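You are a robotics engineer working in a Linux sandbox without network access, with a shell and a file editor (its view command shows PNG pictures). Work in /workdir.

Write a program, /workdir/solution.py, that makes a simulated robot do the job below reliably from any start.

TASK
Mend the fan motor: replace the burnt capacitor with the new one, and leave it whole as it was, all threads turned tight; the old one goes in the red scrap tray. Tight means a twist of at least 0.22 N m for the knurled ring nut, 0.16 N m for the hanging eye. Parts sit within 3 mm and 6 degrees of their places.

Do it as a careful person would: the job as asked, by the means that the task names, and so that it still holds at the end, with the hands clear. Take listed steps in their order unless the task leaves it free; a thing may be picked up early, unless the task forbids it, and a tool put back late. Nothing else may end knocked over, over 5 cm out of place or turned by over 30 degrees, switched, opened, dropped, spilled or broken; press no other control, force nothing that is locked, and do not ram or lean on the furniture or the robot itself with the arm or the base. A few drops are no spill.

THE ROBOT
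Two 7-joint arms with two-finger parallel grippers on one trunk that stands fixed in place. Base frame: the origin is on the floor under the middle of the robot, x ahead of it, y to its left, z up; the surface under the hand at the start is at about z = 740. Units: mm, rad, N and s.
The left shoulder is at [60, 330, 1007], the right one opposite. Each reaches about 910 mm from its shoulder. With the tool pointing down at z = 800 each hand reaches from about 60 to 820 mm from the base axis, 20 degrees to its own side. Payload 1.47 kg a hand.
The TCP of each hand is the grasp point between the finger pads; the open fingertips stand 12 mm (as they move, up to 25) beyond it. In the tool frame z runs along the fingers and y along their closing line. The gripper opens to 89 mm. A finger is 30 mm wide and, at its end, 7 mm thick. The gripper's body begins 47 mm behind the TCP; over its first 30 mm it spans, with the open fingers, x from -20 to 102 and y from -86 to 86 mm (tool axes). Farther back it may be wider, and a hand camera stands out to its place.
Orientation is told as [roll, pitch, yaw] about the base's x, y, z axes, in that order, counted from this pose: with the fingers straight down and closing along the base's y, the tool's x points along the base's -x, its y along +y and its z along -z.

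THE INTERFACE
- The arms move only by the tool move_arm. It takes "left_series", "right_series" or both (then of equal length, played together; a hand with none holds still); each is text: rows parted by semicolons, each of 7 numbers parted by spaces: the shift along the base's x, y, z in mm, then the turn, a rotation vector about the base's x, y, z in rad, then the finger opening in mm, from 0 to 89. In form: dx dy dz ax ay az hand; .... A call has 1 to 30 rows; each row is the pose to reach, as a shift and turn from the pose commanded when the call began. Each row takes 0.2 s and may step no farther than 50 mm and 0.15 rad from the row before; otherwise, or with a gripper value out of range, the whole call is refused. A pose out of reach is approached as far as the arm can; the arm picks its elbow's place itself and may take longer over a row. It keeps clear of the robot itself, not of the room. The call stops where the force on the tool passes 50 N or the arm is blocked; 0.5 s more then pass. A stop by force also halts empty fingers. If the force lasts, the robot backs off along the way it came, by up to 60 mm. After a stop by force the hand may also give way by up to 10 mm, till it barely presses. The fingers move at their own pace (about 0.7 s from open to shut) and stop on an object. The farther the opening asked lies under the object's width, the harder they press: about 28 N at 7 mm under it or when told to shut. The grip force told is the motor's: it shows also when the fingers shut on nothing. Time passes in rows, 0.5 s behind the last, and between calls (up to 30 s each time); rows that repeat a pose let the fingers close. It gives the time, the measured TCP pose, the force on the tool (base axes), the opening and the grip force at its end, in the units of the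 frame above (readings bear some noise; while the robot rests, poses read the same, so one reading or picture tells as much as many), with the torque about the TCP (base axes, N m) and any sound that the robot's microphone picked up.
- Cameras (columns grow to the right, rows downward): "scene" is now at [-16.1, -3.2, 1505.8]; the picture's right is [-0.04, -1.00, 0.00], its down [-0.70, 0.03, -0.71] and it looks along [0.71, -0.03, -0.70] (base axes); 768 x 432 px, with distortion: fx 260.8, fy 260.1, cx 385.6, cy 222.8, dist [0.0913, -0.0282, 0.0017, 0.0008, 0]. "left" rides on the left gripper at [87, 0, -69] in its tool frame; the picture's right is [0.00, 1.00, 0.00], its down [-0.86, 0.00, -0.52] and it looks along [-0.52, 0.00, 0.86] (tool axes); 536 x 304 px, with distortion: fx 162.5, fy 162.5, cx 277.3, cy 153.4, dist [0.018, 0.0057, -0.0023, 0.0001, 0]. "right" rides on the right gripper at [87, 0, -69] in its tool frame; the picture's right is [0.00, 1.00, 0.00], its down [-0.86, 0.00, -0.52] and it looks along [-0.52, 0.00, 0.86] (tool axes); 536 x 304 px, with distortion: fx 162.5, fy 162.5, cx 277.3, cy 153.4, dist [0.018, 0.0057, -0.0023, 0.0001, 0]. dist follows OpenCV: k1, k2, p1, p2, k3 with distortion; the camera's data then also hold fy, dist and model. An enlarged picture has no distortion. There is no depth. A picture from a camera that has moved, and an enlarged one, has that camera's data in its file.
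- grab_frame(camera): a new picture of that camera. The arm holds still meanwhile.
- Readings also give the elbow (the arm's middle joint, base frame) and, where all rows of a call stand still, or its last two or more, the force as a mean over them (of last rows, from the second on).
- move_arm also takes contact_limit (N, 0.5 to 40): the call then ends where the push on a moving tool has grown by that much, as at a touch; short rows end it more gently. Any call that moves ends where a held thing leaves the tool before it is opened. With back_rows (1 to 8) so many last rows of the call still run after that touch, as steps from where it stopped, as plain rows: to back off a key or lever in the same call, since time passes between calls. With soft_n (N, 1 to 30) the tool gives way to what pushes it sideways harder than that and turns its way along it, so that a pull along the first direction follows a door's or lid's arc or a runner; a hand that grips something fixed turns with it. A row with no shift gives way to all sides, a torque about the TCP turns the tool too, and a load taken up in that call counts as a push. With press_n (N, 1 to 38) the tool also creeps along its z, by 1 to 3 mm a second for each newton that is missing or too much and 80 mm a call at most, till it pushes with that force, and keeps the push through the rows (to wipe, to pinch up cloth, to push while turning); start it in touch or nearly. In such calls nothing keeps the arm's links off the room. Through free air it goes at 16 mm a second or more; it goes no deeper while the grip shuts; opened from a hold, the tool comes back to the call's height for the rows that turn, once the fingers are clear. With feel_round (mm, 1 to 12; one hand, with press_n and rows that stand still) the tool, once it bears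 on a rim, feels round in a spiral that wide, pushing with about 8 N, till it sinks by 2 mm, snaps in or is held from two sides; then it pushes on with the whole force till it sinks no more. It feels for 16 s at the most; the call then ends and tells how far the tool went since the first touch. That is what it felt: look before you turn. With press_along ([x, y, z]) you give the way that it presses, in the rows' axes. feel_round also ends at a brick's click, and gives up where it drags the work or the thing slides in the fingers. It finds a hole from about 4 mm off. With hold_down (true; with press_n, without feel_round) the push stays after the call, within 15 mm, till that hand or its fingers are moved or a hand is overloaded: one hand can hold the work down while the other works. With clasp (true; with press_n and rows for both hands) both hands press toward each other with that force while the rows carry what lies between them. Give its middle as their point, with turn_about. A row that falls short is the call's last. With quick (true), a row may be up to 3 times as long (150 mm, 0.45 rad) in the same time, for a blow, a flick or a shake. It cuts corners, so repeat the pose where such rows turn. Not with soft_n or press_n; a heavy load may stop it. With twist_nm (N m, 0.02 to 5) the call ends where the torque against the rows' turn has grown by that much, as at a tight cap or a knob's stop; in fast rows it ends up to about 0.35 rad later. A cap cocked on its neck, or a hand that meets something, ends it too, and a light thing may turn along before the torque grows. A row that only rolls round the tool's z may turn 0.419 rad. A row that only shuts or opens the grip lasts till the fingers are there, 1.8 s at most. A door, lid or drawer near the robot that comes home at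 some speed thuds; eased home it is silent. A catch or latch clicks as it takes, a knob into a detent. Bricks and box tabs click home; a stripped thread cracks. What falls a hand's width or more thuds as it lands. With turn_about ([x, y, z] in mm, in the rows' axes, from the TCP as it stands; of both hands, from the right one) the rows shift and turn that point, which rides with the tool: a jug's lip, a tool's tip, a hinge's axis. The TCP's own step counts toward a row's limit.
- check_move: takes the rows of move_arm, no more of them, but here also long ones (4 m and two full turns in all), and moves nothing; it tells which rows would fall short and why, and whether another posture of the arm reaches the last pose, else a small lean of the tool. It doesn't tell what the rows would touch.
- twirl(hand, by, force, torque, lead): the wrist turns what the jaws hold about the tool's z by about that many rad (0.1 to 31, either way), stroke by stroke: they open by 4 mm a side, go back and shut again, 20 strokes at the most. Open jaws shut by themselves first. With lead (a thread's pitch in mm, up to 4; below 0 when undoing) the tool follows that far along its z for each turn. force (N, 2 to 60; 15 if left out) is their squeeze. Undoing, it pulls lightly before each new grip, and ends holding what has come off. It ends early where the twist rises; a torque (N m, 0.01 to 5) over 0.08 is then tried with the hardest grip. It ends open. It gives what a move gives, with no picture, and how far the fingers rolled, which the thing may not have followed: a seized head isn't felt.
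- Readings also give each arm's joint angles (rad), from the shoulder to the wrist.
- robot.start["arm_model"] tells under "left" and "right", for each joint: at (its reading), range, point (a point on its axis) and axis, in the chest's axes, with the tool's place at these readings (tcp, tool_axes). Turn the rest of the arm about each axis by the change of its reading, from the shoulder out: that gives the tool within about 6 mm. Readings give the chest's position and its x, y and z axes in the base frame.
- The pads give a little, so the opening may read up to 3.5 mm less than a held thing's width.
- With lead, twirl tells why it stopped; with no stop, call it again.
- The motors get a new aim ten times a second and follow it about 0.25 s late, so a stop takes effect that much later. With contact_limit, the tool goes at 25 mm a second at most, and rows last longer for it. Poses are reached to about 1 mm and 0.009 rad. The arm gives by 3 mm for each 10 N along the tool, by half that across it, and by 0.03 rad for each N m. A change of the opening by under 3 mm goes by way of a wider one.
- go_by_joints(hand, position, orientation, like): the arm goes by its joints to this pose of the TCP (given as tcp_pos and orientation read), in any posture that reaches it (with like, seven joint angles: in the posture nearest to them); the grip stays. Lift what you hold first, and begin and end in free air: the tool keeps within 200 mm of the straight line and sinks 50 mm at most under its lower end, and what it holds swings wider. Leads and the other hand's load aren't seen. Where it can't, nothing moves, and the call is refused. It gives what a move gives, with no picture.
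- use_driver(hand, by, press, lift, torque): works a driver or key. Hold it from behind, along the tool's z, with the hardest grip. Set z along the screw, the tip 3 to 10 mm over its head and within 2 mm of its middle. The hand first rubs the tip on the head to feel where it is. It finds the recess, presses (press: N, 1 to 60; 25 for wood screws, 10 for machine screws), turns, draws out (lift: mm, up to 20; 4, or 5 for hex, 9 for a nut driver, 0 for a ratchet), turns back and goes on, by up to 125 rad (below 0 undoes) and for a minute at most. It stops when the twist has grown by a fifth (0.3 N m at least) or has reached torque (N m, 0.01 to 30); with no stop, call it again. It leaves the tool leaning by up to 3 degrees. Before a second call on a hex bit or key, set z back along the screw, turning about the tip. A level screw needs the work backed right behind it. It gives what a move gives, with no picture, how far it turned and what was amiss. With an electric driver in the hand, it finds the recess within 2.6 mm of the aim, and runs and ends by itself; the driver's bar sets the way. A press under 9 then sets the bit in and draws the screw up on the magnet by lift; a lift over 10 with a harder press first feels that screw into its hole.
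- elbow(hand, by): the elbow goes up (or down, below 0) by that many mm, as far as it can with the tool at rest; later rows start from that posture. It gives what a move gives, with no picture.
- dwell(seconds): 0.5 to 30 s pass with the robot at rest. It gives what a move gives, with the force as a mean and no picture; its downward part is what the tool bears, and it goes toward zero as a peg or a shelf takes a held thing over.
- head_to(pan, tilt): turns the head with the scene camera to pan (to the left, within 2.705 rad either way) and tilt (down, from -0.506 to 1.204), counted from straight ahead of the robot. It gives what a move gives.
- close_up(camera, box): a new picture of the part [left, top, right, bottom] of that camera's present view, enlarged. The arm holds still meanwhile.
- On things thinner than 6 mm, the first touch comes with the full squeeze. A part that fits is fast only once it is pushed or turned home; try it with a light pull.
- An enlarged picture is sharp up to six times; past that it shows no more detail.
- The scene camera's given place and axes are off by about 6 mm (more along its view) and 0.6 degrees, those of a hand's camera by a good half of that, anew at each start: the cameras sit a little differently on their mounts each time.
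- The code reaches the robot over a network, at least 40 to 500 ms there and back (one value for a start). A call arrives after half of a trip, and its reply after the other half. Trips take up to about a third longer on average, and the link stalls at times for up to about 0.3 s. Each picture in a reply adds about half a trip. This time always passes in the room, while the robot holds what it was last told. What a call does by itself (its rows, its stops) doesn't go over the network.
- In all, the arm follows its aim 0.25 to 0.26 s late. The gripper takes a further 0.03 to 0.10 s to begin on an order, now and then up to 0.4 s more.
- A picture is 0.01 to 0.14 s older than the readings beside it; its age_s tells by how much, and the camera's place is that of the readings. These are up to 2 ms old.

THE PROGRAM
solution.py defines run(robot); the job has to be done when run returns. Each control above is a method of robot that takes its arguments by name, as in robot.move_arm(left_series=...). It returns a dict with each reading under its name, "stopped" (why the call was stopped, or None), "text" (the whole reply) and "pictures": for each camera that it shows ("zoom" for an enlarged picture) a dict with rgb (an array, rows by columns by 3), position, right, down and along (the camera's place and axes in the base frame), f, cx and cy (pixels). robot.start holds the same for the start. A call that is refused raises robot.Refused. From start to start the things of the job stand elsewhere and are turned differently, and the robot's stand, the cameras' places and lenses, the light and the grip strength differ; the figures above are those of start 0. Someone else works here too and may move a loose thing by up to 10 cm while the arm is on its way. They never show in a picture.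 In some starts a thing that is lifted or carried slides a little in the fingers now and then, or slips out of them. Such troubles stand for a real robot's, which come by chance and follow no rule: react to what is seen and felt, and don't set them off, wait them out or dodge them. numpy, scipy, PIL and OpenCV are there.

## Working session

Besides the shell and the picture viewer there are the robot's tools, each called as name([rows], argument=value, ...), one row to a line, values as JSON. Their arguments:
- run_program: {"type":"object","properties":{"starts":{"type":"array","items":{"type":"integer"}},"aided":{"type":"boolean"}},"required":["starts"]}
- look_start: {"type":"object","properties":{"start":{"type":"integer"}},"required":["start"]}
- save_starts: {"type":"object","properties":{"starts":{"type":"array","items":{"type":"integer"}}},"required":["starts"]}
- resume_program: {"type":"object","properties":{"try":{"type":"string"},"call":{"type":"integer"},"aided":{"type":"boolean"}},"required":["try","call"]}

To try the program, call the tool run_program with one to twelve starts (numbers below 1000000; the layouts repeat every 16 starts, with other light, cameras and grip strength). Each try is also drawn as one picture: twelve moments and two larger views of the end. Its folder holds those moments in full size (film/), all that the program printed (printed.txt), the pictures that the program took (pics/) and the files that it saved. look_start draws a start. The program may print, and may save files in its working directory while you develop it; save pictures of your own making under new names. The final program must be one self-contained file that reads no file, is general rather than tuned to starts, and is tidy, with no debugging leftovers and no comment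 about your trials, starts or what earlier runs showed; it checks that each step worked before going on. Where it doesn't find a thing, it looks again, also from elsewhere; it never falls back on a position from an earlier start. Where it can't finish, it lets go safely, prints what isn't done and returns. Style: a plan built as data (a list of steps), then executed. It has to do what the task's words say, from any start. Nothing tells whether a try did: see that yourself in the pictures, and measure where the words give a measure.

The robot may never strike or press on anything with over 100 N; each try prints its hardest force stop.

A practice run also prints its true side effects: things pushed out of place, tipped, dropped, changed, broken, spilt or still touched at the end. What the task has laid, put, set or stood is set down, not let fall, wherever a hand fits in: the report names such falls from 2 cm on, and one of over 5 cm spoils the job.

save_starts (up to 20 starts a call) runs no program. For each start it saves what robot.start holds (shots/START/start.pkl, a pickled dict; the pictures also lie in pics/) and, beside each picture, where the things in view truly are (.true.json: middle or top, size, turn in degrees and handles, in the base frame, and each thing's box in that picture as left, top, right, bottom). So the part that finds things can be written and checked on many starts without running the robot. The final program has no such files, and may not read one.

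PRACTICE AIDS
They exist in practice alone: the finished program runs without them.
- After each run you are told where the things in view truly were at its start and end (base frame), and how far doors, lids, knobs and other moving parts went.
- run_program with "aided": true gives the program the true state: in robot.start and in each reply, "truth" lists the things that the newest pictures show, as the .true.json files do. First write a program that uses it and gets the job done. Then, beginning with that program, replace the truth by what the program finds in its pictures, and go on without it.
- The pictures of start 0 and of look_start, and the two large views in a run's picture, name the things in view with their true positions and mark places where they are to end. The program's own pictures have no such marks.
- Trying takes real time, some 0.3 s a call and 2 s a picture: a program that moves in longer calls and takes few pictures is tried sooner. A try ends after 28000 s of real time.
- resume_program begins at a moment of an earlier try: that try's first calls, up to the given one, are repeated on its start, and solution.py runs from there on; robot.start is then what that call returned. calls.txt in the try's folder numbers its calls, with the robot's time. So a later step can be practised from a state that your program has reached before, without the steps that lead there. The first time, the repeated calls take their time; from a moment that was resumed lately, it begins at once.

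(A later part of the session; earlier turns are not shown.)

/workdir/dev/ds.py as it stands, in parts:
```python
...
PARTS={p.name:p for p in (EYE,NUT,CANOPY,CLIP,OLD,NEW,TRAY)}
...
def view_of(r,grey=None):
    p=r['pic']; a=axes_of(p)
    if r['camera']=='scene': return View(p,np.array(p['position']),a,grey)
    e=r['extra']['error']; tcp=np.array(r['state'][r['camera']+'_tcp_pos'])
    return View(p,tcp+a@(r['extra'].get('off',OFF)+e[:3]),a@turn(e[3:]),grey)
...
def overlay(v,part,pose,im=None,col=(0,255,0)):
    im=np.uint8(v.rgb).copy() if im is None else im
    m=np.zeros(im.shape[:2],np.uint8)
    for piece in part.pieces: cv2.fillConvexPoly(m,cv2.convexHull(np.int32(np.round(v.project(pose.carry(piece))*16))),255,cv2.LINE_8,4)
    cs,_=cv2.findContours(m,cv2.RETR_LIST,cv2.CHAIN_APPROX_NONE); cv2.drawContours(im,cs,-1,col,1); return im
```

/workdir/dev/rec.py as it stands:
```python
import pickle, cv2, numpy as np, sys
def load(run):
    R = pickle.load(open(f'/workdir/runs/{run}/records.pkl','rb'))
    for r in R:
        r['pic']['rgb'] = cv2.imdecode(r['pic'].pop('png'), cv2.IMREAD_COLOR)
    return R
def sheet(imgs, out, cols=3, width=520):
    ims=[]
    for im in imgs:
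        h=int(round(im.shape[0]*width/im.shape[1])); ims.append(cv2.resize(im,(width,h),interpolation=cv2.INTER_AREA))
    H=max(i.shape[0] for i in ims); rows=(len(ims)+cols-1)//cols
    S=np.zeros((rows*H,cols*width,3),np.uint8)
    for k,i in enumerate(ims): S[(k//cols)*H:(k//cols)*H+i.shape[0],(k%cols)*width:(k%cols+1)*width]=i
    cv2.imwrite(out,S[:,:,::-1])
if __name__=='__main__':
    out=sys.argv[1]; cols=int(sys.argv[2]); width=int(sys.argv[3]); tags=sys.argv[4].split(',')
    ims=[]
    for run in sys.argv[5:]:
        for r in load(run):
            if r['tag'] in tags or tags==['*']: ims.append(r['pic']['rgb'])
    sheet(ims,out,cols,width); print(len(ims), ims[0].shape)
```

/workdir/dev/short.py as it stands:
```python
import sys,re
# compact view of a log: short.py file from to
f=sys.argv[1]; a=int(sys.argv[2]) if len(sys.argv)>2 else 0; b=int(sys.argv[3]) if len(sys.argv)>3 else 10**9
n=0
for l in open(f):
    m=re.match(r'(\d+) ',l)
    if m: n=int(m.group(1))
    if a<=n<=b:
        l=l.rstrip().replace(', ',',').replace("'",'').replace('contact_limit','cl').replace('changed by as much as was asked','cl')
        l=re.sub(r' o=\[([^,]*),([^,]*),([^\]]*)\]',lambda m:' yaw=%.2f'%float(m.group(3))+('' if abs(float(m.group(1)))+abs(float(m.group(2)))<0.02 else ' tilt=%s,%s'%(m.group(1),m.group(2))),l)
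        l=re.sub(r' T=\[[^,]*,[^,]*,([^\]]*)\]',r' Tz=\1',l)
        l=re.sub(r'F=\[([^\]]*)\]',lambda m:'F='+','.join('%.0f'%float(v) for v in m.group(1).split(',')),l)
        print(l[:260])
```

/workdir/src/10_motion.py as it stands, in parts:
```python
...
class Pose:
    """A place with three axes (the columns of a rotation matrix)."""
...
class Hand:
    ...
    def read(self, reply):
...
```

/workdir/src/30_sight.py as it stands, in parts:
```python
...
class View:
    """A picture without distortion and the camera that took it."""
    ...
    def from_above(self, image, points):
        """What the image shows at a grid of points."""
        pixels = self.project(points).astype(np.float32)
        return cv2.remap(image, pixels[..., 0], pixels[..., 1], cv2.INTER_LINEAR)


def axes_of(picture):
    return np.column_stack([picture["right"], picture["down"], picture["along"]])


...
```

```bash
cd /workdir; grep -h "# motor" runs/016*/log.txt | grep -v "\.\]$" | cut -c1-60; python3 dev/short.py runs/016_start28/log.txt | tail -16 | cut -c1-220;  python3 dev/short.py runs/016_start31/log.txt | sed -n '/===== locate/,$p' | cut -c1-200; python3 dev/rec.py /tmp/a.png 4 480 survey,measure_motor,trouble 016_start20
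```

```text
   # motor [700.12994514 150.06786117 742.21311167] [-3.3550
   # motor [600.3292881  150.47527982 739.66160692] [-1.8483
   # motor [600.10951084  49.92789821 740.05641251] [-1.5093
   # motor [600.38006961 201.03258214 740.57664909] [-4.2742
   # motor [650.43415378 250.75751865 739.49008355] [-0.3264
   # motor [600.08410066 199.87148023 740.98866297] [ 2.0142
   # motor [600.01443632 150.41232264 739.52594228] [-8.1512
   # motor [650.13959031 200.48731346 739.90240466] [-2.5778
   # motor [600.08202709 249.9302803  739.65897239] [ 2.6536
   # motor [699.63545323 149.91948528 740.41224982] [-3.3795
   # motor [650.21622201 149.96305824 740.55994549] [-3.1030
283 t=436.0 l [5: 0.313 -0.322 -24.1 0.0008 -0.0053 -0.0002 66]{cl: 8} p=[659.8,380.8,777.7] yaw=-1.05 F=-0,-1,-0 Tz=-0.02 op=65.9 j7=1.41
284 t=436.8 l [1: 0.33 0.0622 -1.03 0.0006 0.0022 -0.0002 66] p=[659.6,380.6,776.7] yaw=-1.05 F=0,0,-0 Tz=0.01 op=65.9 j7=1.41
285 t=437.6 l [1: 0.49 0.222 -0.23 0.0006 0.0022 -0.0002 66] p=[660.6,381.0,776.4] yaw=-1.05 F=-0,0,-0 Tz=0.05 op=65.9 j7=1.41
286 t=439.1 l [1: 0 0 0 0 0 0 0] p=[660.6,380.9,776.4] yaw=-1.05 F=-0,0,0 Tz=0.0 op=52.2 j7=1.42
287 t=440.3 l [3: 0 0 22 0 0 0 0] p=[659.9,381.9,798.2] yaw=-1.05 F=0,1,0 Tz=0.02 op=52.2 j7=1.42
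288 close_up  {camera: left,box: [178,145,368,254]}
   # held clip lifted off(tool) [-0.1 -0.1  0.2] tilt 0
289 t=442.4 l [7: 7.72 -201 149 -0 -0 0.908 0] p=[666.6,180.6,947.4] yaw=-0.14 F=0,0,-0 Tz=0.02 op=52.2 j7=2.74
290 t=443.2 l [1: 1.62 -15.5 -0.239 0.0013 0.0029 0.0734 0] p=[668.4,164.8,948.1] yaw=-0.07 F=-0,-1,1 Tz=0.02 op=52.2 j7=2.85
291 t=447.8 l [20: 0.182 -6.73 -25.6 0.0003 -0.0025 -2.76 0] p=[668.9,157.4,921.0] yaw=-2.83 F=1,0,0 Tz=0.0 op=52.2 j7=0.17
292 t=452.6 l [20: -0.0721 -6.19 -24.5 -0 0 -2.76 0] p=[691.2,187.3,911.0] yaw=0.83 tilt=-0.014,-0.061 F=1,1,-1 Tz=0.08 op=52.2 j7=-2.33 STOP row 20 passed its limit at 53 N (the reading
293 t=454.0 l [4: 0 0 0 0 0 0 0] p=[691.4,187.1,911.1] yaw=0.83 tilt=-0.012,-0.061 F=1,3,-0 Tz=0.08 op=52.2 j7=-2.33
   # TROUBLE the left hand was stopped on its way
294 close_up  {camera: left,box: [0,0,536,304]}
295 close_up  {camera: scene,box: [213,157,444,287]}
   # [(canopy,[467.0,19.0,778.0],0),(new capacitor,[669.0,150.0,820.0],0),(knurled ring nut,[556.0,320.0,746.0],0),(hanging eye,[482.0,201.0,766.0],0),(fan scrap tray,None,None),(leaflet,[939.0,195.0,873.0],0),(red scrap
   # ===== locate new capacitor
233 t=401.5 r [10: 92.5 148 4.83 -0.268 -0.165 1.04 89] p=[705.3,-18.4,874.3] yaw=2.63 tilt=-0.002,0.304 F=-0,-0,-1 Tz=-0.02 op=88.6 j7=1.21
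234 close_up  {camera: right,box: [236,128,325,178]}
   # rest new capacitor moved [0. 0. 0.] 0 0
   # ===== plug_in new capacitor
235 t=406.1 r [16: 5.95 -12.4 -48.3 -0.0689 0.106 2.13 62] p=[709.4,-33.4,824.6] yaw=-1.51 tilt=0.002,0.198 F=-0,0,-0 Tz=-0.01 op=61.9 j7=-1.07
236 close_up  {camera: right,box: [217,122,341,193]}
   # rest new capacitor moved [0. 0. 0.] 0 0
237 t=408.2 r [1: 1.85 2.64 -28.6 0.0019 0.0021 -0.003 62] p=[713.5,-31.4,796.0] yaw=-1.52 tilt=0.004,0.197 F=-0,1,0 Tz=-0.02 op=61.9 j7=-1.08
238 t=409.9 r [1: -1.8 0.511 0 0.0022 0.0033 -0.0005 62] p=[709.6,-30.4,794.5] yaw=-1.52 tilt=0.002,0.197 F=0,-1,1 Tz=0.0 op=61.9 j7=-1.07
239 t=410.9 r [1: 1.32 -0.289 1.2 0.0023 0.0017 -0.0008 62] p=[710.1,-29.7,796.2] yaw=-1.52 tilt=-0.007,0.206 F=-0,0,1 Tz=0.0 op=61.9 j7=-1.08
240 t=411.8 r [1: 0.92 -0.849 -0.16 -0.0045 -0.0057 -0.0015 62] p=[711.6,-30.9,796.8] yaw=-1.52 tilt=0.004,0.197 F=1,-0,0 Tz=-0.01 op=61.9 j7=-1.07
241 t=413.6 r [5: -0.35 0.139 -22.3 0.0028 0.0041 0.0074 62]{cl: 8} p=[710.5,-31.2,775.3] yaw=-1.52 tilt=0.002,0.198 F=0,0,0 Tz=0.01 op=61.9 j7=-1.08
242 t=414.6 r [1: 0.6 0.351 -0.623 0.0015 0.0017 -0.0016 62] p=[711.0,-31.9,775.0] yaw=-1.52 tilt=-0.002,0.204 F=0,-0,0 Tz=0.02 op=61.9 j7=-1.08
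243 t=415.5 r [1: 0.2 0.911 -0.383 -0.0031 -0.0017 0.0001 62] p=[710.6,-30.3,774.3] yaw=-1.52 tilt=-0.004,0.204 F=0,0,0 Tz=0.0 op=61.9 j7=-1.08
244 t=416.5 r [1: 0.52 -0.369 0.177 -0.003 -0.0033 -0.0018 62] p=[711.9,-30.9,774.7] yaw=-1.52 tilt=-0.002,0.196 F=0,0,0 Tz=-0.02 op=61.9 j7=-1.08
245 t=417.9 r [1: 0 0 0 0 0 0 0] p=[711.6,-30.7,774.3] yaw=-1.52 tilt=-0.003,0.196 F=0,0,0 Tz=0.02 op=0.0 j7=-1.08
   # TROUBLE the fingers missed the new capacitor
246 close_up  {camera: right,box: [0,0,536,304]}
247 close_up  {camera: scene,box: [286,157,502,278]}
   # [(canopy,[404.0,52.0,778.0],0),(new capacitor,[636.0,-43.0,754.0],0),(knurled ring nut,[466.0,275.0,746.0],0),(hanging eye,[586.0,363.0,766.0],0),(fan scrap tray,None,None),(leaflet,[921.0,220.0,
11 (435, 768, 3)
```

View /tmp/a.png

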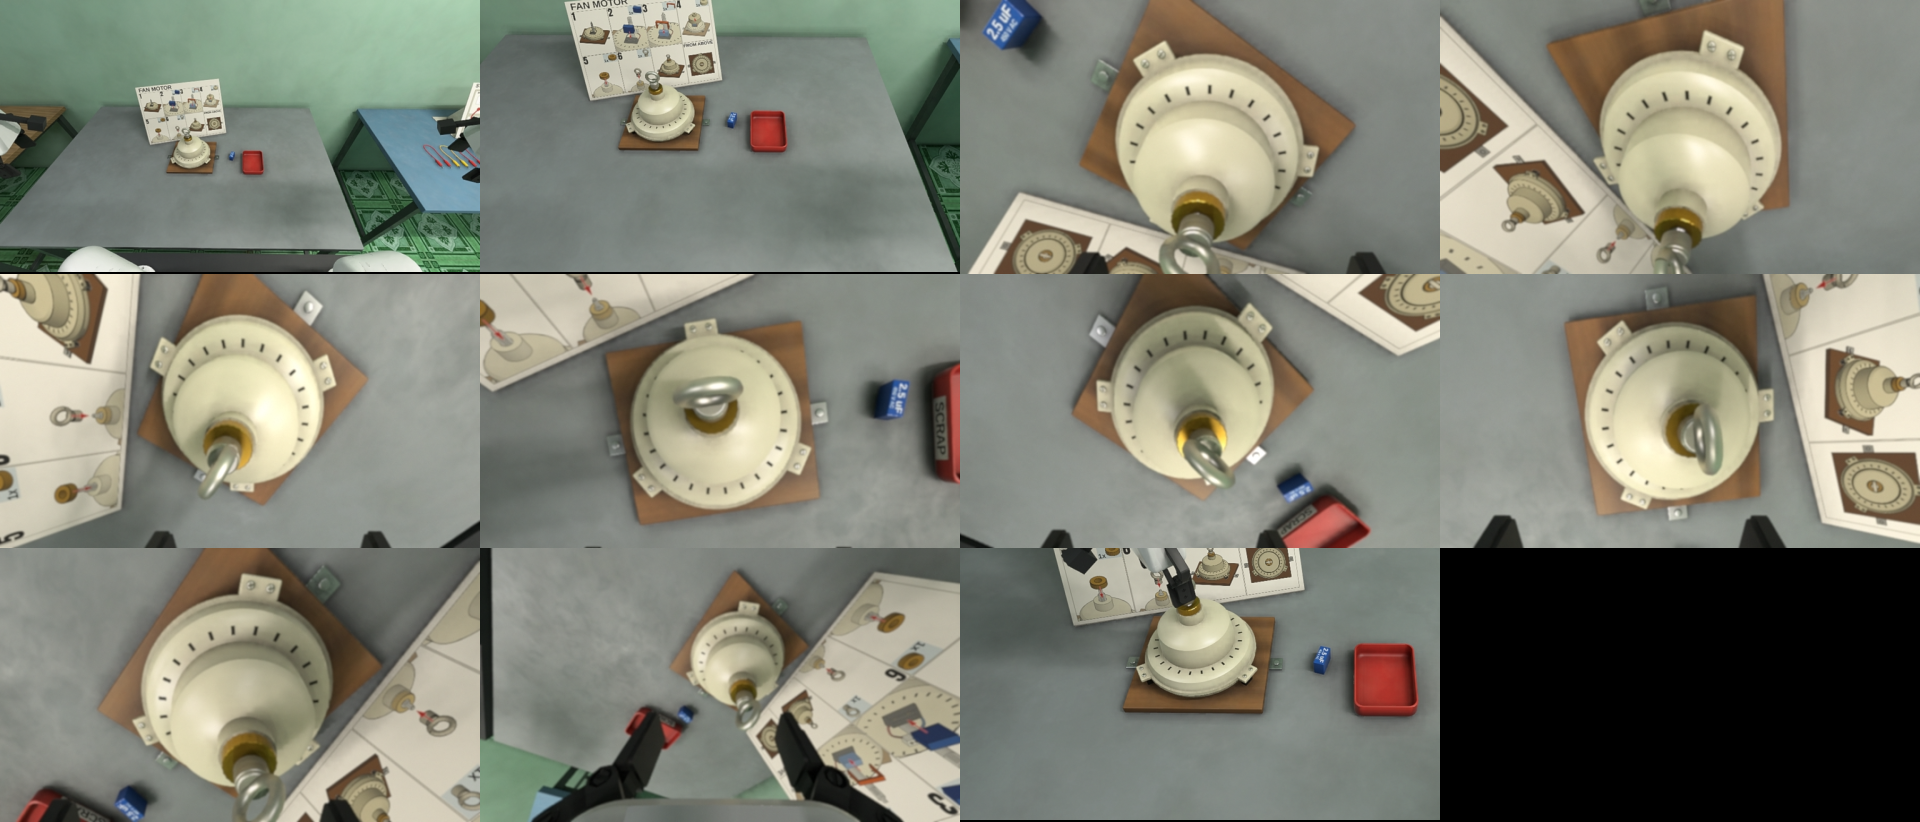

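```bash
cd /workdir; for s in 16 18; do python3 dev/short.py runs/016_start$s/log.txt | sed -n '/===== locate/,$p' | cut -c1-170; done; python3 dev/short.py runs/016_start27/log.txt | sed -n '/===== scrap/,/===== locate/p' | cut -c1-170; python3 dev/rec.py /tmp/a.png 4 480 survey,trouble 016_start16 016_start18
```

```text
   # ===== locate new capacitor
231 t=371.8 r [8: -175 313 3.62 0.002 -0.009 -0 89] p=[554.8,105.7,871.2] yaw=-1.57 F=-1,1,1 Tz=0.0 op=88.8 j7=-0.70
232 close_up  {camera: right,box: [233,128,323,179]}
   # rest new capacitor moved [0. 0. 0.] 0 0
   # ===== plug_in new capacitor
   # TROUBLE the new capacitor is out of reach
233 close_up  {camera: right,box: [0,0,536,304]}
234 close_up  {camera: scene,box: [240,194,469,322]}
   # [(canopy,[541.0,-71.0,778.0],0),(new capacitor,[556.0,76.0,754.0],0),(knurled ring nut,[601.0,350.0,746.0],0),(hanging eye,[479.0,201.0,766.0],0),(fan scrap tray,Non
   # ===== locate new capacitor
219 t=342.7 l [20: 139 71.9 6.43 -0.295 0.109 2.5 89] p=[640.3,-130.4,875.3] yaw=2.46 tilt=0.002,0.241 F=0,-1,0 Tz=0.01 op=88.8 j7=0.02
220 t=344.4 l [5: 35.8 18.6 0.541 -0.0195 -0.0568 0.629 89] p=[676.4,-112.1,875.8] yaw=3.09 tilt=0.003,0.297 F=0,0,-1 Tz=0.01 op=88.8 j7=0.65
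221 close_up  {camera: left,box: [228,124,326,180]}
   # rest new capacitor moved [0. 0. 0.] 0 0
   # ===== plug_in new capacitor
   # TROUBLE the new capacitor is out of reach
222 close_up  {camera: left,box: [0,0,536,304]}
223 close_up  {camera: scene,box: [312,167,522,285]}
   # [(canopy,[344.0,124.0,778.0],0),(new capacitor,[685.0,-113.0,754.0],0),(knurled ring nut,[390.0,-25.0,746.0],0),(hanging eye,[600.0,273.0,766.0],0),(fan scrap tray,N
   # ===== scrap
185 t=294.7 l [1: 0 0 11.8 0 0 0 0] p=[570.0,249.4,877.2] yaw=0.00 F=0,0,0 Tz=-0.03 op=38.0 j7=-2.89
186 t=295.8 l [2: 0.923 -10.9 70.8 0 -0 0.157 0] p=[569.9,239.4,946.9] yaw=0.16 F=-0,1,-0 Tz=0.01 op=38.0 j7=-2.75
187 t=296.7 l [2: 2.65 -12.6 1.06 0.0017 -0.0027 0.157 0] p=[572.9,226.5,948.3] yaw=0.31 F=0,-0,-0 Tz=0.0 op=38.0 j7=-2.56
188 t=301.4 l [20: 28.2 -204 -49.7 -0.0043 -0.0005 2.75 0] p=[601.5,21.8,898.2] yaw=3.06 F=-0,-0,-0 Tz=-0.02 op=38.0 j7=0.46
189 t=304.4 l [12: 16.5 -122 -29.5 0.0016 -0.0001 1.65 0] p=[618.0,-101.5,870.3] yaw=-1.57 F=-1,-1,-1 Tz=0.0 op=38.0 j7=2.18
190 close_up  {camera: left,box: [150,49,422,203]}
   # rest scrap tray moved [0. 0. 0.] 0 None
191 t=305.6 l [2: -0.0128 0.848 -49.6 0 0.001 0.0002 0] p=[618.5,-101.2,819.7] yaw=-1.57 F=0,-0,-0 Tz=0.05 op=38.0 j7=2.17
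192 t=307.1 l [1: -0.513 0.548 -21 0.002 0.001 0.0032 0] p=[617.8,-99.9,800.0] yaw=-1.57 F=0,1,-0 Tz=0.0 op=38.0 j7=2.18
193 close_up  {camera: left,box: [192,144,363,240]}
   # held burnt capacitor before down off(tool) [-0.1  0.   1.3] tilt 0
194 t=310.0 l [11: -0 -0 -26 0 0 0 0]{cl: 4.0} p=[617.5,-100.1,780.2] yaw=-1.57 F=0,0,0 Tz=0.02 op=38.0 j7=2.18 STOP row 11 cl; the
195 t=311.0 l [1: 0 0 0 0 0 0 52] p=[617.5,-100.0,780.1] yaw=-1.57 F=-0,-0,-1 Tz=-0.02 op=52.0 j7=2.18
196 t=312.1 l [3: 0 0 90 0 0 0 52] p=[615.7,-99.0,869.9] yaw=-1.56 F=0,1,-1 Tz=0.02 op=52.0 j7=2.19
197 close_up  {camera: left,box: [228,107,330,165]}
   # rest burnt capacitor moved [-5.6  0.3  0. ] 1 0
   # ===== locate new capacitor
8 (435, 768, 3)
```

```bash
cd /workdir; python3 dev/short.py runs/016_start24/log.txt | sed -n '/===== screw_on hanging/,$p' | sed -n '12,60p' | cut -c1-160; for s in 17 21 22 24 25 27; do python3 dev/short.py runs/016_start$s/log.txt | sed -n '/===== plug_in new/,/===== screw_on kn/p' | grep -A3 "cl: 4.0" | grep -B1 "press_n" | cut -c1-150 | grep -v "^--" | sed 's/t=[0-9.]* l //; s/yaw=[-0-9.]* //; s/j7.*STOP/STOP/; s/Tz.*op/op/' | awk 'NR%4==1||NR%4==2' ; done
```

```text
410 t=635.5 l [3: 0 0 22 0 0 0 0] p=[510.5,-56.0,806.2] yaw=-1.75 F=0,-0,-2 Tz=0.0 op=8.5 j7=2.09
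411 close_up  {camera: left,box: [178,140,378,253]}
   # held hanging eye lifted off(tool) [ 0.5 -0.6 -1.7] tilt 0
412 t=638.3 l [9: 77.2 179 162 0 -0 -1.2 0] p=[588.2,122.7,965.9] yaw=-2.96 F=1,-1,-1 Tz=0.0 op=8.5 j7=0.58
413 t=639.4 l [2: 11.4 27.6 4 -0.0002 0.002 -0.183 0] p=[599.0,149.7,970.3] yaw=-3.14 F=-0,0,-0 Tz=0.02 op=8.5 j7=0.35
414 close_up  {camera: left,box: [175,139,377,253]}
   # held hanging eye over off(tool) [ 0.6 -0.2 -1.6] tilt 0
415 t=640.7 l [2: 0.593 0.623 -6.4 0.002 0 -0.003 0]{cl: 5} p=[600.9,150.6,964.8] yaw=-3.14 F=0,0,-0 Tz=-0.01 op=8.5 j7=0.35
416 t=641.6 l [1: -1.05 -0.221 -0.72 0.0016 0.0016 -0.0024 0] p=[599.0,150.5,964.9] yaw=3.14 F=0,-0,-0 Tz=-0.02 op=8.5 j7=0.34
417 t=642.4 l [1: 0.474 -0.141 -0.8 0.0016 0.0016 0.0042 0] p=[599.0,150.7,963.5] yaw=-3.14 F=0,-0,-1 Tz=0.0 op=8.5 j7=0.35
418 t=643.3 l [1: 0.474 -0.301 0.32 0.0016 0.0016 -0.0032 0] p=[600.1,150.5,964.0] yaw=3.14 F=1,0,-0 Tz=0.06 op=8.5 j7=0.35
419 t=645.6 l [11: -0 -0 -26.1 0 0 0 0]{cl: 4.0} p=[599.8,150.0,951.0] yaw=3.14 F=-1,-0,-0 Tz=0.02 op=8.5 j7=0.35 STOP row 8 cl; the c
420 close_up  {camera: left,box: [175,139,377,253]}
   # held hanging eye in off(tool) [ 0.7  0.2 -0.9] tilt 0
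421 t=648.8 l [11: 0 0 0 0 0 -3.1 0]{press_n: 4,soft_n: 2,twist_nm: 0.1} p=[600.5,149.9,942.5] yaw=0.04 F=3,-2,2 Tz=0.04 op=8.5 j7=-2.65
422 t=650.5 l [1: 0 0 0 0 0 0 55] p=[600.4,150.3,942.2] yaw=0.03 F=-0,0,-0 Tz=0.03 op=54.5 j7=-2.65
423 t=652.7 l [8: 0 0 0 0 0 3.14 55] p=[600.0,151.0,940.5] yaw=-3.10 F=-0,-0,-0 Tz=0.02 op=54.5 j7=0.39
424 t=653.5 l [1: 0.0115 -0.47 1.6 -0.004 -0.0001 -0.0037 55] p=[600.3,150.0,942.2] yaw=-3.10 F=0,0,-0 Tz=0.0 op=54.5 j7=0.39
425 t=654.8 l [1: 0 0 0 0 0 0 0] p=[600.4,149.8,942.4] yaw=-3.11 F=0,-1,-0 Tz=-0.04 op=8.6 j7=0.38
426 t=657.6 l [11: 0 0 0 0 0 -3.13 0]{press_n: 4,soft_n: 2,twist_nm: 0.1} p=[599.7,149.8,942.0] yaw=0.04 F=-0,-0,3 Tz=0.02 op=8.6 j7=-2.64
427 t=659.2 l [3: 0 0 6 0 0 0 0]{cl: 6} p=[599.7,149.8,942.0] yaw=0.04 F=1,-1,0 Tz=-0.02 op=8.6 j7=-2.63 STOP row 3 cl; the c
   # caught True
428 t=660.5 l [1: 0 0 0 0 0 0 55] p=[599.7,149.9,942.0] yaw=0.04 F=0,-1,0 Tz=-0.02 op=55.2 j7=-2.63
429 t=662.7 l [8: 0 0 0 0 0 3.14 55] p=[600.5,150.4,942.2] yaw=-3.09 F=-0,1,-0 Tz=0.03 op=54.9 j7=0.39
430 t=664.0 l [1: 0 0 0 0 0 0 0] p=[600.3,150.0,942.5] yaw=-3.10 F=0,-1,0 Tz=-0.04 op=8.1 j7=0.39
431 t=666.8 l [11: 0 0 0 0 0 -3.14 0]{press_n: 4,soft_n: 2,twist_nm: 0.1} p=[599.7,149.9,941.9] yaw=0.04 F=-2,-0,3 Tz=0.04 op=8.1 j7=-2.63
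432 t=668.1 l [1: 0 0 0 0 0 0 55] p=[600.0,150.6,939.7] yaw=0.05 F=1,1,0 Tz=0.01 op=54.8 j7=-2.63
433 t=670.3 l [8: 0 0 0 0 0 3.14 55] p=[600.2,149.9,939.6] yaw=-3.09 F=0,0,1 Tz=0.03 op=54.8 j7=0.39
434 t=671.2 l [1: -0.148 0.41 1.84 0.0034 -0.0038 -0.0085 55] p=[599.7,150.5,940.7] yaw=-3.10 F=-1,-0,-0 Tz=-0.02 op=54.8 j7=0.39
435 t=672.0 l [1: 0.252 -0.0701 0.96 -0.0038 -0.0042 0.0027 55] p=[600.1,150.7,941.8] yaw=-3.10 F=-0,0,1 Tz=0.0 op=54.8 j7=0.38
436 t=673.3 l [1: 0 0 0 0 0 0 0] p=[600.0,150.0,941.6] yaw=-3.10 F=1,-2,0 Tz=0.01 op=8.3 j7=0.38
437 t=676.1 l [11: 0 0 0 0 0 -3.13 0]{press_n: 4,soft_n: 2,twist_nm: 0.1} p=[599.8,149.9,941.0] yaw=0.05 F=-1,-1,4 Tz=0.04 op=8.3 j7=-2.63
438 t=677.4 l [1: 0 0 0 0 0 0 55] p=[599.8,149.9,938.5] yaw=0.05 F=-0,0,-0 Tz=0.03 op=55.0 j7=-2.62
439 t=679.6 l [8: 0 0 0 0 0 3.14 55] p=[599.8,150.2,938.5] yaw=-3.08 F=1,-0,0 Tz=0.01 op=55.0 j7=0.40
440 t=680.5 l [1: 0.172 0.17 2 0.0008 0 -0.0085 55] p=[599.7,150.2,940.7] yaw=-3.10 F=-0,0,0 Tz=0.02 op=55.0 j7=0.39
441 t=681.9 l [1: 0 0 0 0 0 0 0] p=[599.7,149.8,940.5] yaw=-3.10 F=-0,-2,-0 Tz=0.02 op=8.7 j7=0.39
442 t=684.8 l [11: 0 0 0 0 0 -3.14 0]{press_n: 4,soft_n: 2,twist_nm: 0.1} p=[600.1,149.9,939.8] yaw=0.04 F=-2,-0,2 Tz=0.01 op=8.7 j7=-2.63
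443 t=686.0 l [1: 0 0 0 0 0 0 55] p=[600.0,150.3,937.8] yaw=0.04 F=-0,0,0 Tz=0.0 op=55.2 j7=-2.63
444 t=688.3 l [8: 0 0 0 0 0 3.14 55] p=[599.7,151.8,938.5] yaw=-3.09 F=-0,-0,-0 Tz=0.01 op=55.2 j7=0.40
445 t=689.1 l [1: 0.252 -1.11 1.04 -0.0003 0.0056 -0.0069 55] p=[600.7,149.5,938.6] yaw=-3.10 F=0,-0,-0 Tz=-0.02 op=55.2 j7=0.39
446 t=690.0 l [1: -0.548 0.73 0.96 0 0 0.0019 55] p=[600.7,149.5,939.5] yaw=-3.10 F=0,-0,0 Tz=0.05 op=55.2 j7=0.39
447 t=691.2 l [1: 0 0 0 0 0 0 0] p=[600.0,149.7,939.3] yaw=-3.10 F=-0,-0,-1 Tz=0.03 op=8.2 j7=0.39
448 t=694.0 l [11: 0 0 0 0 0 -3.14 0]{press_n: 4,soft_n: 2,twist_nm: 0.1} p=[600.1,150.0,938.8] yaw=0.05 F=-1,-0,3 Tz=0.02 op=8.2 j7=-2.63
449 t=695.3 l [1: 0 0 0 0 0 0 55] p=[600.2,150.0,936.7] yaw=0.05 F=1,0,0 Tz=-0.06 op=54.7 j7=-2.63
450 t=697.5 l [8: 0 0 0 0 0 3.14 55] p=[600.5,150.5,936.7] yaw=-3.09 F=-0,0,0 Tz=0.0 op=54.7 j7=0.39
451 t=698.4 l [1: -0.389 -0.0701 1.86 0.0024 0.0001 -0.0029 55] p=[599.3,150.0,938.1] yaw=-3.10 F=-0,0,0 Tz=-0.01 op=54.7 j7=0.39
452 t=699.2 l [1: 0.572 0.33 0.741 0.0024 0.0001 0.0011 55] p=[599.5,149.8,939.4] yaw=-3.10 F=0,0,-0 Tz=0.02 op=54.7 j7=0.39
453 t=700.9 l [1: 0 0 0 0 0 0 0] p=[599.6,149.8,939.6] yaw=-3.10 F=-0,-1,0 Tz=0.04 op=8.3 j7=0.39
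454 t=703.8 l [11: 0 0 0 0 0 -3.14 0]{press_n: 4,soft_n: 2,twist_nm: 0.1} p=[600.7,150.0,938.8] yaw=0.04 F=3,-0,2 Tz=0.0 op=8.3 j7=-2.64
267 [11: -0 -0 -26.7 0 0 0 0]{cl: 4.0} p=[568.0,150.0,848.5] F=-2,-0,-0 op=37.9 STOP row 8 cl; the c
268 [10: 0 0 0 0 0 0 0]{press_n: 18,soft_n: 3} p=[567.8,149.9,841.4] tilt=-0.003,-0.019 F=-3,1,16 op=37.9 j7=-2.72  [hear
298 [19: -0 -0 -45.2 0 0 0 0]{cl: 4.0} p=[569.0,150.0,842.7] F=1,-1,-2 op=52.0 STOP row 19 cl; the  [heard: snap]
299 [10: 0 0 0 0 0 0 0]{press_n: 18,soft_n: 3} p=[569.0,149.9,842.6] F=-0,0,17 op=52.0 j7=-2.71
332 [22: -0 -0 -52.8 0 0 0 0]{cl: 4.0} p=[600.5,150.5,885.2] F=-0,-1,0 op=40.4 STOP row 22 cl; the
333 [10: 0 0 0 0 0 0 0]{press_n: 6,soft_n: 3} p=[600.9,150.0,884.8] F=-3,-1,4 op=40.4 j7=-2.23
266 [12: -0 -0 -27.6 0 0 0 0]{cl: 4.0} p=[569.9,199.8,850.5] F=1,-1,-2 op=38.1 STOP row 11 cl; the
267 [10: 0 0 0 0 0 0 0]{press_n: 18,soft_n: 3} p=[569.6,199.9,844.5] F=-2,1,16 op=38.1 j7=-2.70  [heard: snap]
302 [18: -0 -0 -44.5 0 0 0 0]{cl: 4.0} p=[568.6,202.0,850.4] F=0,0,-0 op=51.9 STOP row 16 cl; the
303 [10: 0 0 0 0 0 0 0]{press_n: 18,soft_n: 3} p=[569.9,200.5,841.7] tilt=-0.019,0.003 F=-1,-2,19 op=51.9 j7=-2.68  [heard:
330 [22: -0 -0 -53 0 0 0 0]{cl: 4.0} p=[600.2,200.7,885.4] F=0,-1,0 op=38.9 STOP row 22 cl; the
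331 [10: 0 0 0 0 0 0 0]{press_n: 6,soft_n: 3} p=[600.6,200.4,885.4] F=2,0,3 op=38.9 j7=-2.43
263 [11: -0 -0 -26.7 0 0 0 0]{cl: 4.0} p=[617.3,251.2,848.1] F=-1,-0,-0 op=38.2 STOP row 9 cl; the c
264 [10: 0 0 0 0 0 0 0]{press_n: 18,soft_n: 3} p=[618.2,249.7,840.1] F=0,1,17 op=38.2 j7=-2.29  [heard: snap]
294 [19: -0 -0 -45.3 0 0 0 0]{cl: 4.0} p=[619.2,251.0,853.3] F=-1,0,1 op=52.1 STOP row 14 cl; the
295 [10: 0 0 0 0 0 0 0]{press_n: 18,soft_n: 3} p=[618.6,249.9,845.4] F=-2,0,18 op=52.1 j7=-2.29  [heard: snap]
325 [21: -0 -0 -51.8 0 0 0 0]{cl: 4.0} p=[651.5,250.3,885.2] F=1,0,1 op=39.3 STOP row 21 cl; the
326 [10: 0 0 0 0 0 0 0]{press_n: 6,soft_n: 3} p=[651.0,249.8,885.2] F=1,-1,5 op=39.3 j7=-2.13
251 [11: -0 -0 -27.2 0 0 0 0]{cl: 4.0} p=[568.9,150.1,852.2] F=0,-0,-1 op=38.1 STOP row 9 cl; the c
252 [10: 0 0 0 0 0 0 0]{press_n: 18,soft_n: 3} p=[569.0,150.1,846.2] F=-3,0,18 op=38.1 j7=-2.72  [heard: snap]
283 [18: -0 -0 -44.9 0 0 0 0]{cl: 4.0} p=[569.1,150.4,849.4] F=-0,-0,0 op=52.0 STOP row 16 cl; the
284 [10: 0 0 0 0 0 0 0]{press_n: 18,soft_n: 3} p=[568.9,150.0,841.2] F=-2,0,18 op=52.0 j7=-2.67  [heard: snap]
315 [22: -0 -0 -53.2 0 0 0 0]{cl: 4.0} p=[600.1,149.2,884.3] F=0,0,0 op=40.4 STOP row 22 cl; the
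316 [10: 0 0 0 0 0 0 0]{press_n: 6,soft_n: 3} p=[600.5,149.3,884.2] F=1,-0,5 op=40.4 j7=-2.71
278 [11: -0 -0 -27.1 0 0 0 0]{cl: 4.0} p=[618.8,200.1,847.2] F=0,-0,-1 op=38.0 STOP row 10 cl; the
279 [10: 0 0 0 0 0 0 0]{press_n: 18,soft_n: 3} p=[618.6,200.0,842.0] F=-3,0,18 op=38.0 j7=-2.52  [heard: snap]
306 [19: -0 -0 -45.1 0 0 0 0]{cl: 4.0} p=[618.3,200.3,849.7] F=-0,-1,-1 op=52.1 STOP row 17 cl; the
307 [10: 0 0 0 0 0 0 0]{press_n: 18,soft_n: 3} p=[618.2,199.7,842.0] F=-3,2,18 op=52.1 j7=-2.52  [heard: snap]
334 [22: -0 -0 -53 0 0 0 0]{cl: 4.0} p=[651.8,200.1,885.1] F=0,0,1 op=39.3 STOP row 22 cl; the
335 [10: 0 0 0 0 0 0 0]{press_n: 6,soft_n: 3} p=[651.8,199.9,885.0] F=-4,2,6 op=39.3 j7=-2.32
221 [12: -0 -0 -27.7 0 0 0 0]{cl: 4.0} p=[568.4,250.2,850.8] F=-0,-0,0 op=38.1 STOP row 10 cl; the
222 [10: 0 0 0 0 0 0 0]{press_n: 18,soft_n: 3} p=[568.3,249.9,845.1] F=-2,0,16 op=38.1 j7=-3.07  [heard: snap]
252 [19: -0 -0 -45.1 0 0 0 0]{cl: 4.0} p=[569.4,250.9,849.5] F=0,0,-1 op=52.0 STOP row 17 cl; the
253 [10: 0 0 0 0 0 0 0]{press_n: 18,soft_n: 3} p=[568.9,249.9,841.5] F=-4,-1,17 op=52.0 j7=-3.04  [heard: snap]
283 [22: -0 -0 -53.1 0 0 0 0]{cl: 4.0} p=[601.0,249.9,884.5] F=-0,0,-0 op=38.9 STOP row 22 cl; the
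284 [10: 0 0 0 0 0 0 0]{press_n: 6,soft_n: 3} p=[601.0,249.9,884.5] F=-1,-0,4 op=38.9 j7=-2.78
```

```bash
cd /workdir; python3 dev/short.py runs/016_start27/log.txt 212 224 | cut -c1-160;  python3 dev/short.py runs/016_start27/log.txt 165 184 | cut -c1-150; python3 dev/short.py runs/016_start23/log.txt | tail -9 | cut -c1-200
```

```text
212 t=330.6 l [6: 28.2 -28.8 49 0.0001 0.0014 -0.703 0] p=[493.4,329.5,857.8] yaw=1.93 F=-0,0,-0 Tz=0.0 op=38.1 j7=-1.23
213 t=333.6 l [12: 61.7 -65.2 90.3 -0.0025 -0.0001 -1.58 0] p=[554.6,263.6,947.2] yaw=0.36 F=0,2,-1 Tz=0.01 op=38.1 j7=-2.69
214 t=334.6 l [2: 11 -10.2 0.915 0.0044 0.0031 -0.265 0] p=[565.8,253.1,947.7] yaw=0.09 F=-0,-0,-1 Tz=0.01 op=38.1 j7=-2.94
215 t=335.7 l [2: 3.25 -3.29 -72.6 -0.004 -0.0012 -0.0854 0] p=[569.2,251.0,875.3] yaw=0.01 F=0,-1,-1 Tz=0.02 op=38.1 j7=-3.05
216 close_up  {camera: left,box: [196,140,359,233]}
   # held new capacitor over off(tool) [-0.8 -0.2 -0.1] tilt 0
217 t=336.7 l [2: -0.148 -1.19 -6.24 -0.002 -0 -0.0064 0]{cl: 5} p=[569.1,249.4,870.0] yaw=0.00 F=-0,-1,-0 Tz=0.0 op=38.1 j7=-3.06
218 t=337.5 l [1: -0.0386 0.33 -0.752 0.0048 0 0.0012 0] p=[569.1,250.6,868.6] yaw=0.00 F=-0,1,1 Tz=0.0 op=38.1 j7=-3.06
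219 t=338.2 l [1: -0.0386 -0.63 0.368 -0.0032 0.0008 0.0013 0] p=[569.2,249.3,868.8] yaw=0.00 F=-1,1,-1 Tz=0.01 op=38.1 j7=-3.06
220 t=339.0 l [1: -0.119 0.41 0.208 -0.0016 0.0008 0.0012 0] p=[569.2,250.3,869.8] yaw=0.00 F=1,-0,-1 Tz=-0.01 op=38.1 j7=-3.07
221 t=341.6 l [12: -0 -0 -27.7 0 0 0 0]{cl: 4.0} p=[568.4,250.2,850.8] yaw=0.00 F=-0,-0,0 Tz=0.02 op=38.1 j7=-3.08 STOP row 10 cl; the
222 t=344.1 l [10: 0 0 0 0 0 0 0]{press_n: 18,soft_n: 3} p=[568.3,249.9,845.1] yaw=0.00 F=-2,0,16 Tz=-0.03 op=38.1 j7=-3.07  [heard: snap]
223 close_up  {camera: left,box: [196,140,359,233]}
   # held new capacitor in off(tool) [-0.5 -0.  -0.3] tilt 0
224 t=345.6 l [1: 0 0 0 0 0 0 52] p=[568.2,250.0,845.1] yaw=0.00 F=0,-0,0 Tz=0.02 op=52.1 j7=-3.06
165 t=260.9 l [4: 0.682 -0.0697 32.8 0 0 0 0] p=[569.5,250.1,883.6] yaw=0.00 F=-0,0,-0 Tz=0.0 op=51.9 j7=-2.88
166 close_up  {camera: left,box: [175,135,380,252]}
   # held clip out off(tool) [-0.4 -0.2 -0. ] tilt 0
   # ===== park
167 t=263.0 l [7: -32.4 9.15 44.8 -0 -0 0.873 0] p=[536.5,260.1,929.3] yaw=0.87 F=1,0,-0 Tz=0.0 op=51.9 j7=-2.09
168 t=266.2 l [13: -64.3 17.4 -52.5 -0.0053 0.0037 1.75 0] p=[472.3,276.3,876.0] yaw=2.62 F=1,0,1 Tz=-0.02 op=51.9 j7=-0.41
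169 t=270.7 l [19: -97.5 28.7 -79.7 0.001 -0.0029 2.62 0] p=[374.9,305.0,797.1] yaw=-1.04 F=0,-0,-0 Tz=0.01 op=51.9 j7=2.05
170 close_up  {camera: left,box: [178,144,367,251]}
   # held clip before down off(tool) [-0.1 -0.1  0.5] tilt 0
171 t=273.4 l [11: -0 -0 -26 0 0 0 0]{cl: 4.0} p=[375.7,304.6,776.4] yaw=-1.04 F=1,2,1 Tz=0.0 op=51.9 j7=2.10 STOP row 10 cl; the
172 t=274.5 l [1: 0 0 0 0 0 0 66] p=[375.6,304.6,776.3] yaw=-1.04 F=-0,0,1 Tz=0.02 op=66.2 j7=2.10
   # ===== pull_off burnt capacitor
173 t=275.8 l [1: 0 0 31.3 0 0 0 54] p=[375.1,304.9,807.6] yaw=-1.04 F=0,-0,0 Tz=0.01 op=53.8 j7=2.03
174 t=280.5 l [20: 101 -28.7 84.9 0.0003 0.0051 -2.73 54] p=[476.5,276.4,892.8] yaw=2.51 F=0,-1,1 Tz=0.02 op=53.8 j7=-0.52
175 t=283.5 l [12: 60.3 -17.4 50.6 -0.001 0.0008 -1.64 54] p=[537.1,258.5,942.2] yaw=0.87 F=-0,-0,1 Tz=-0.01 op=53.8 j7=-2.10
176 t=285.4 l [7: 32 -8.57 -65.5 -0.0019 -0.0009 -0.874 54] p=[568.9,249.3,878.6] yaw=0.00 F=-1,-0,-1 Tz=-0.01 op=53.8 j7=-2.90
177 t=286.2 l [1: 0.182 0.63 -12.9 -0.003 -0.002 -0.001 54] p=[568.4,250.3,865.6] yaw=0.00 F=-0,-0,0 Tz=0.01 op=53.8 j7=-2.90
178 t=286.9 l [1: 0.546 -0.296 0.0472 -0.004 -0.0016 0 54] p=[568.6,250.0,865.7] yaw=0.00 F=0,-1,0 Tz=0.0 op=53.8 j7=-2.90
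179 t=288.7 l [6: 0.482 -0.0697 -25 0.005 0.007 0 54]{cl: 8} p=[570.0,250.2,840.2] yaw=0.00 F=0,0,0 Tz=0.0 op=53.8 j7=-2.88
180 t=289.5 l [1: -0.734 -0.216 0.367 0.004 -0.0016 -0 54] p=[568.9,250.2,840.2] yaw=0.00 F=-0,-0,0 Tz=-0.01 op=53.8 j7=-2.87
181 t=291.1 l [1: 0 0 0 0 0 0 0] p=[568.9,249.9,840.4] yaw=0.00 F=0,0,0 Tz=0.0 op=38.0 j7=-2.87
182 t=292.9 l [6: 0 0 9 0 0 0 0] p=[569.3,250.5,848.6] yaw=0.00 F=-0,-0,-0 Tz=-0.03 op=38.0 j7=-2.87  [heard: pop]
183 t=293.8 l [2: -0.218 -0.57 16.1 0 0 0 0] p=[569.3,250.2,864.9] yaw=0.00 F=-0,1,-1 Tz=-0.01 op=38.0 j7=-2.88
184 close_up  {camera: left,box: [192,144,363,241]}
   # held burnt capacitor out off(tool) [ 0.5 -0.3  0.2] tilt 0
   # ===== scrap
   # held hanging eye out off(tool) [-0.   0.5 -0.1] tilt 0
   # ===== park
74 t=113.4 l [1: 0 0 3.68 0 0 0 0] p=[599.6,199.8,968.8] yaw=-0.63 F=1,-1,-1 Tz=-0.02 op=8.3 j7=2.68
75 t=114.4 l [2: -17.8 -24.1 -0.589 -0.0004 0.0003 -0.14 0] p=[581.5,175.9,966.7] yaw=-0.78 F=-0,0,-1 Tz=-0.01 op=8.3 j7=2.60
76 t=116.4 l [7: -116 -156 -162 -0.0007 0.0019 -0.902 0] p=[466.3,18.5,801.5] yaw=-1.67 F=1,-0,1 Tz=-0.03 op=0.2 j7=2.11
   # TROUBLE the hanging eye slipped out of the fingers
77 close_up  {camera: left,box: [0,0,536,304]}
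78 close_up  {camera: scene,box: [236,215,522,377]}
   # [(canopy,[600.0,200.0,840.0],0),(new capacitor,[390.0,156.0,754.0],0),(knurled ring nut,[600.0,200.0,884.0],0),(hanging eye,[489.0,47.0,766.0],0),(fan scrap tray,None,None),(leaflet,[862.0,103.0,
```

```bash
cd /workdir; python3 - <<'E'
exec(open('/workdir/dev/ds.py').read())
ims=[]
for run in ('016_start25','016_start22'):
    for r in load(run):
        if r['tag'].startswith('held') and r['extra']['when'] in ('before down','over'):
            part=PARTS[r['tag'][5:]]; v=view_of(r); ims.append(overlay(v,part,Pose(*r['extra']['guess'])))
sheet(ims,'/tmp/a.png',5,380)
R=load('016_start24')
r=[r for r in R if r['tag']=='measure_motor'][3]; r['extra']=dict(error=np.zeros(6)); 
r=[r for r in R if r['tag']=='survey'][1]
p=r['pic']; v=View(p,np.array(p['position']),axes_of(p),None)
r=[r for r in R if r['tag']=='measure_motor'][0]; r['extra']=dict(error=[x for x in R if x['tag'].startswith('held')][0]['extra']['error']); v=view_of(r)
g=np.stack(np.meshgrid(np.arange(-160,160,.5),np.arange(-160,160,.5),indexing='ij'),-1)
im=np.uint8(v.from_above(v.rgb,np.dstack([g+[600,150],np.full(g.shape[:2],753)])))
for k in range(0,640,40): im[k,:]=im[k,:]//2; im[:,k]=im[:,k]//2
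cv2.imwrite('/tmp/b.png',im[:,:,::-1])
E
```

```text
(no output)
```

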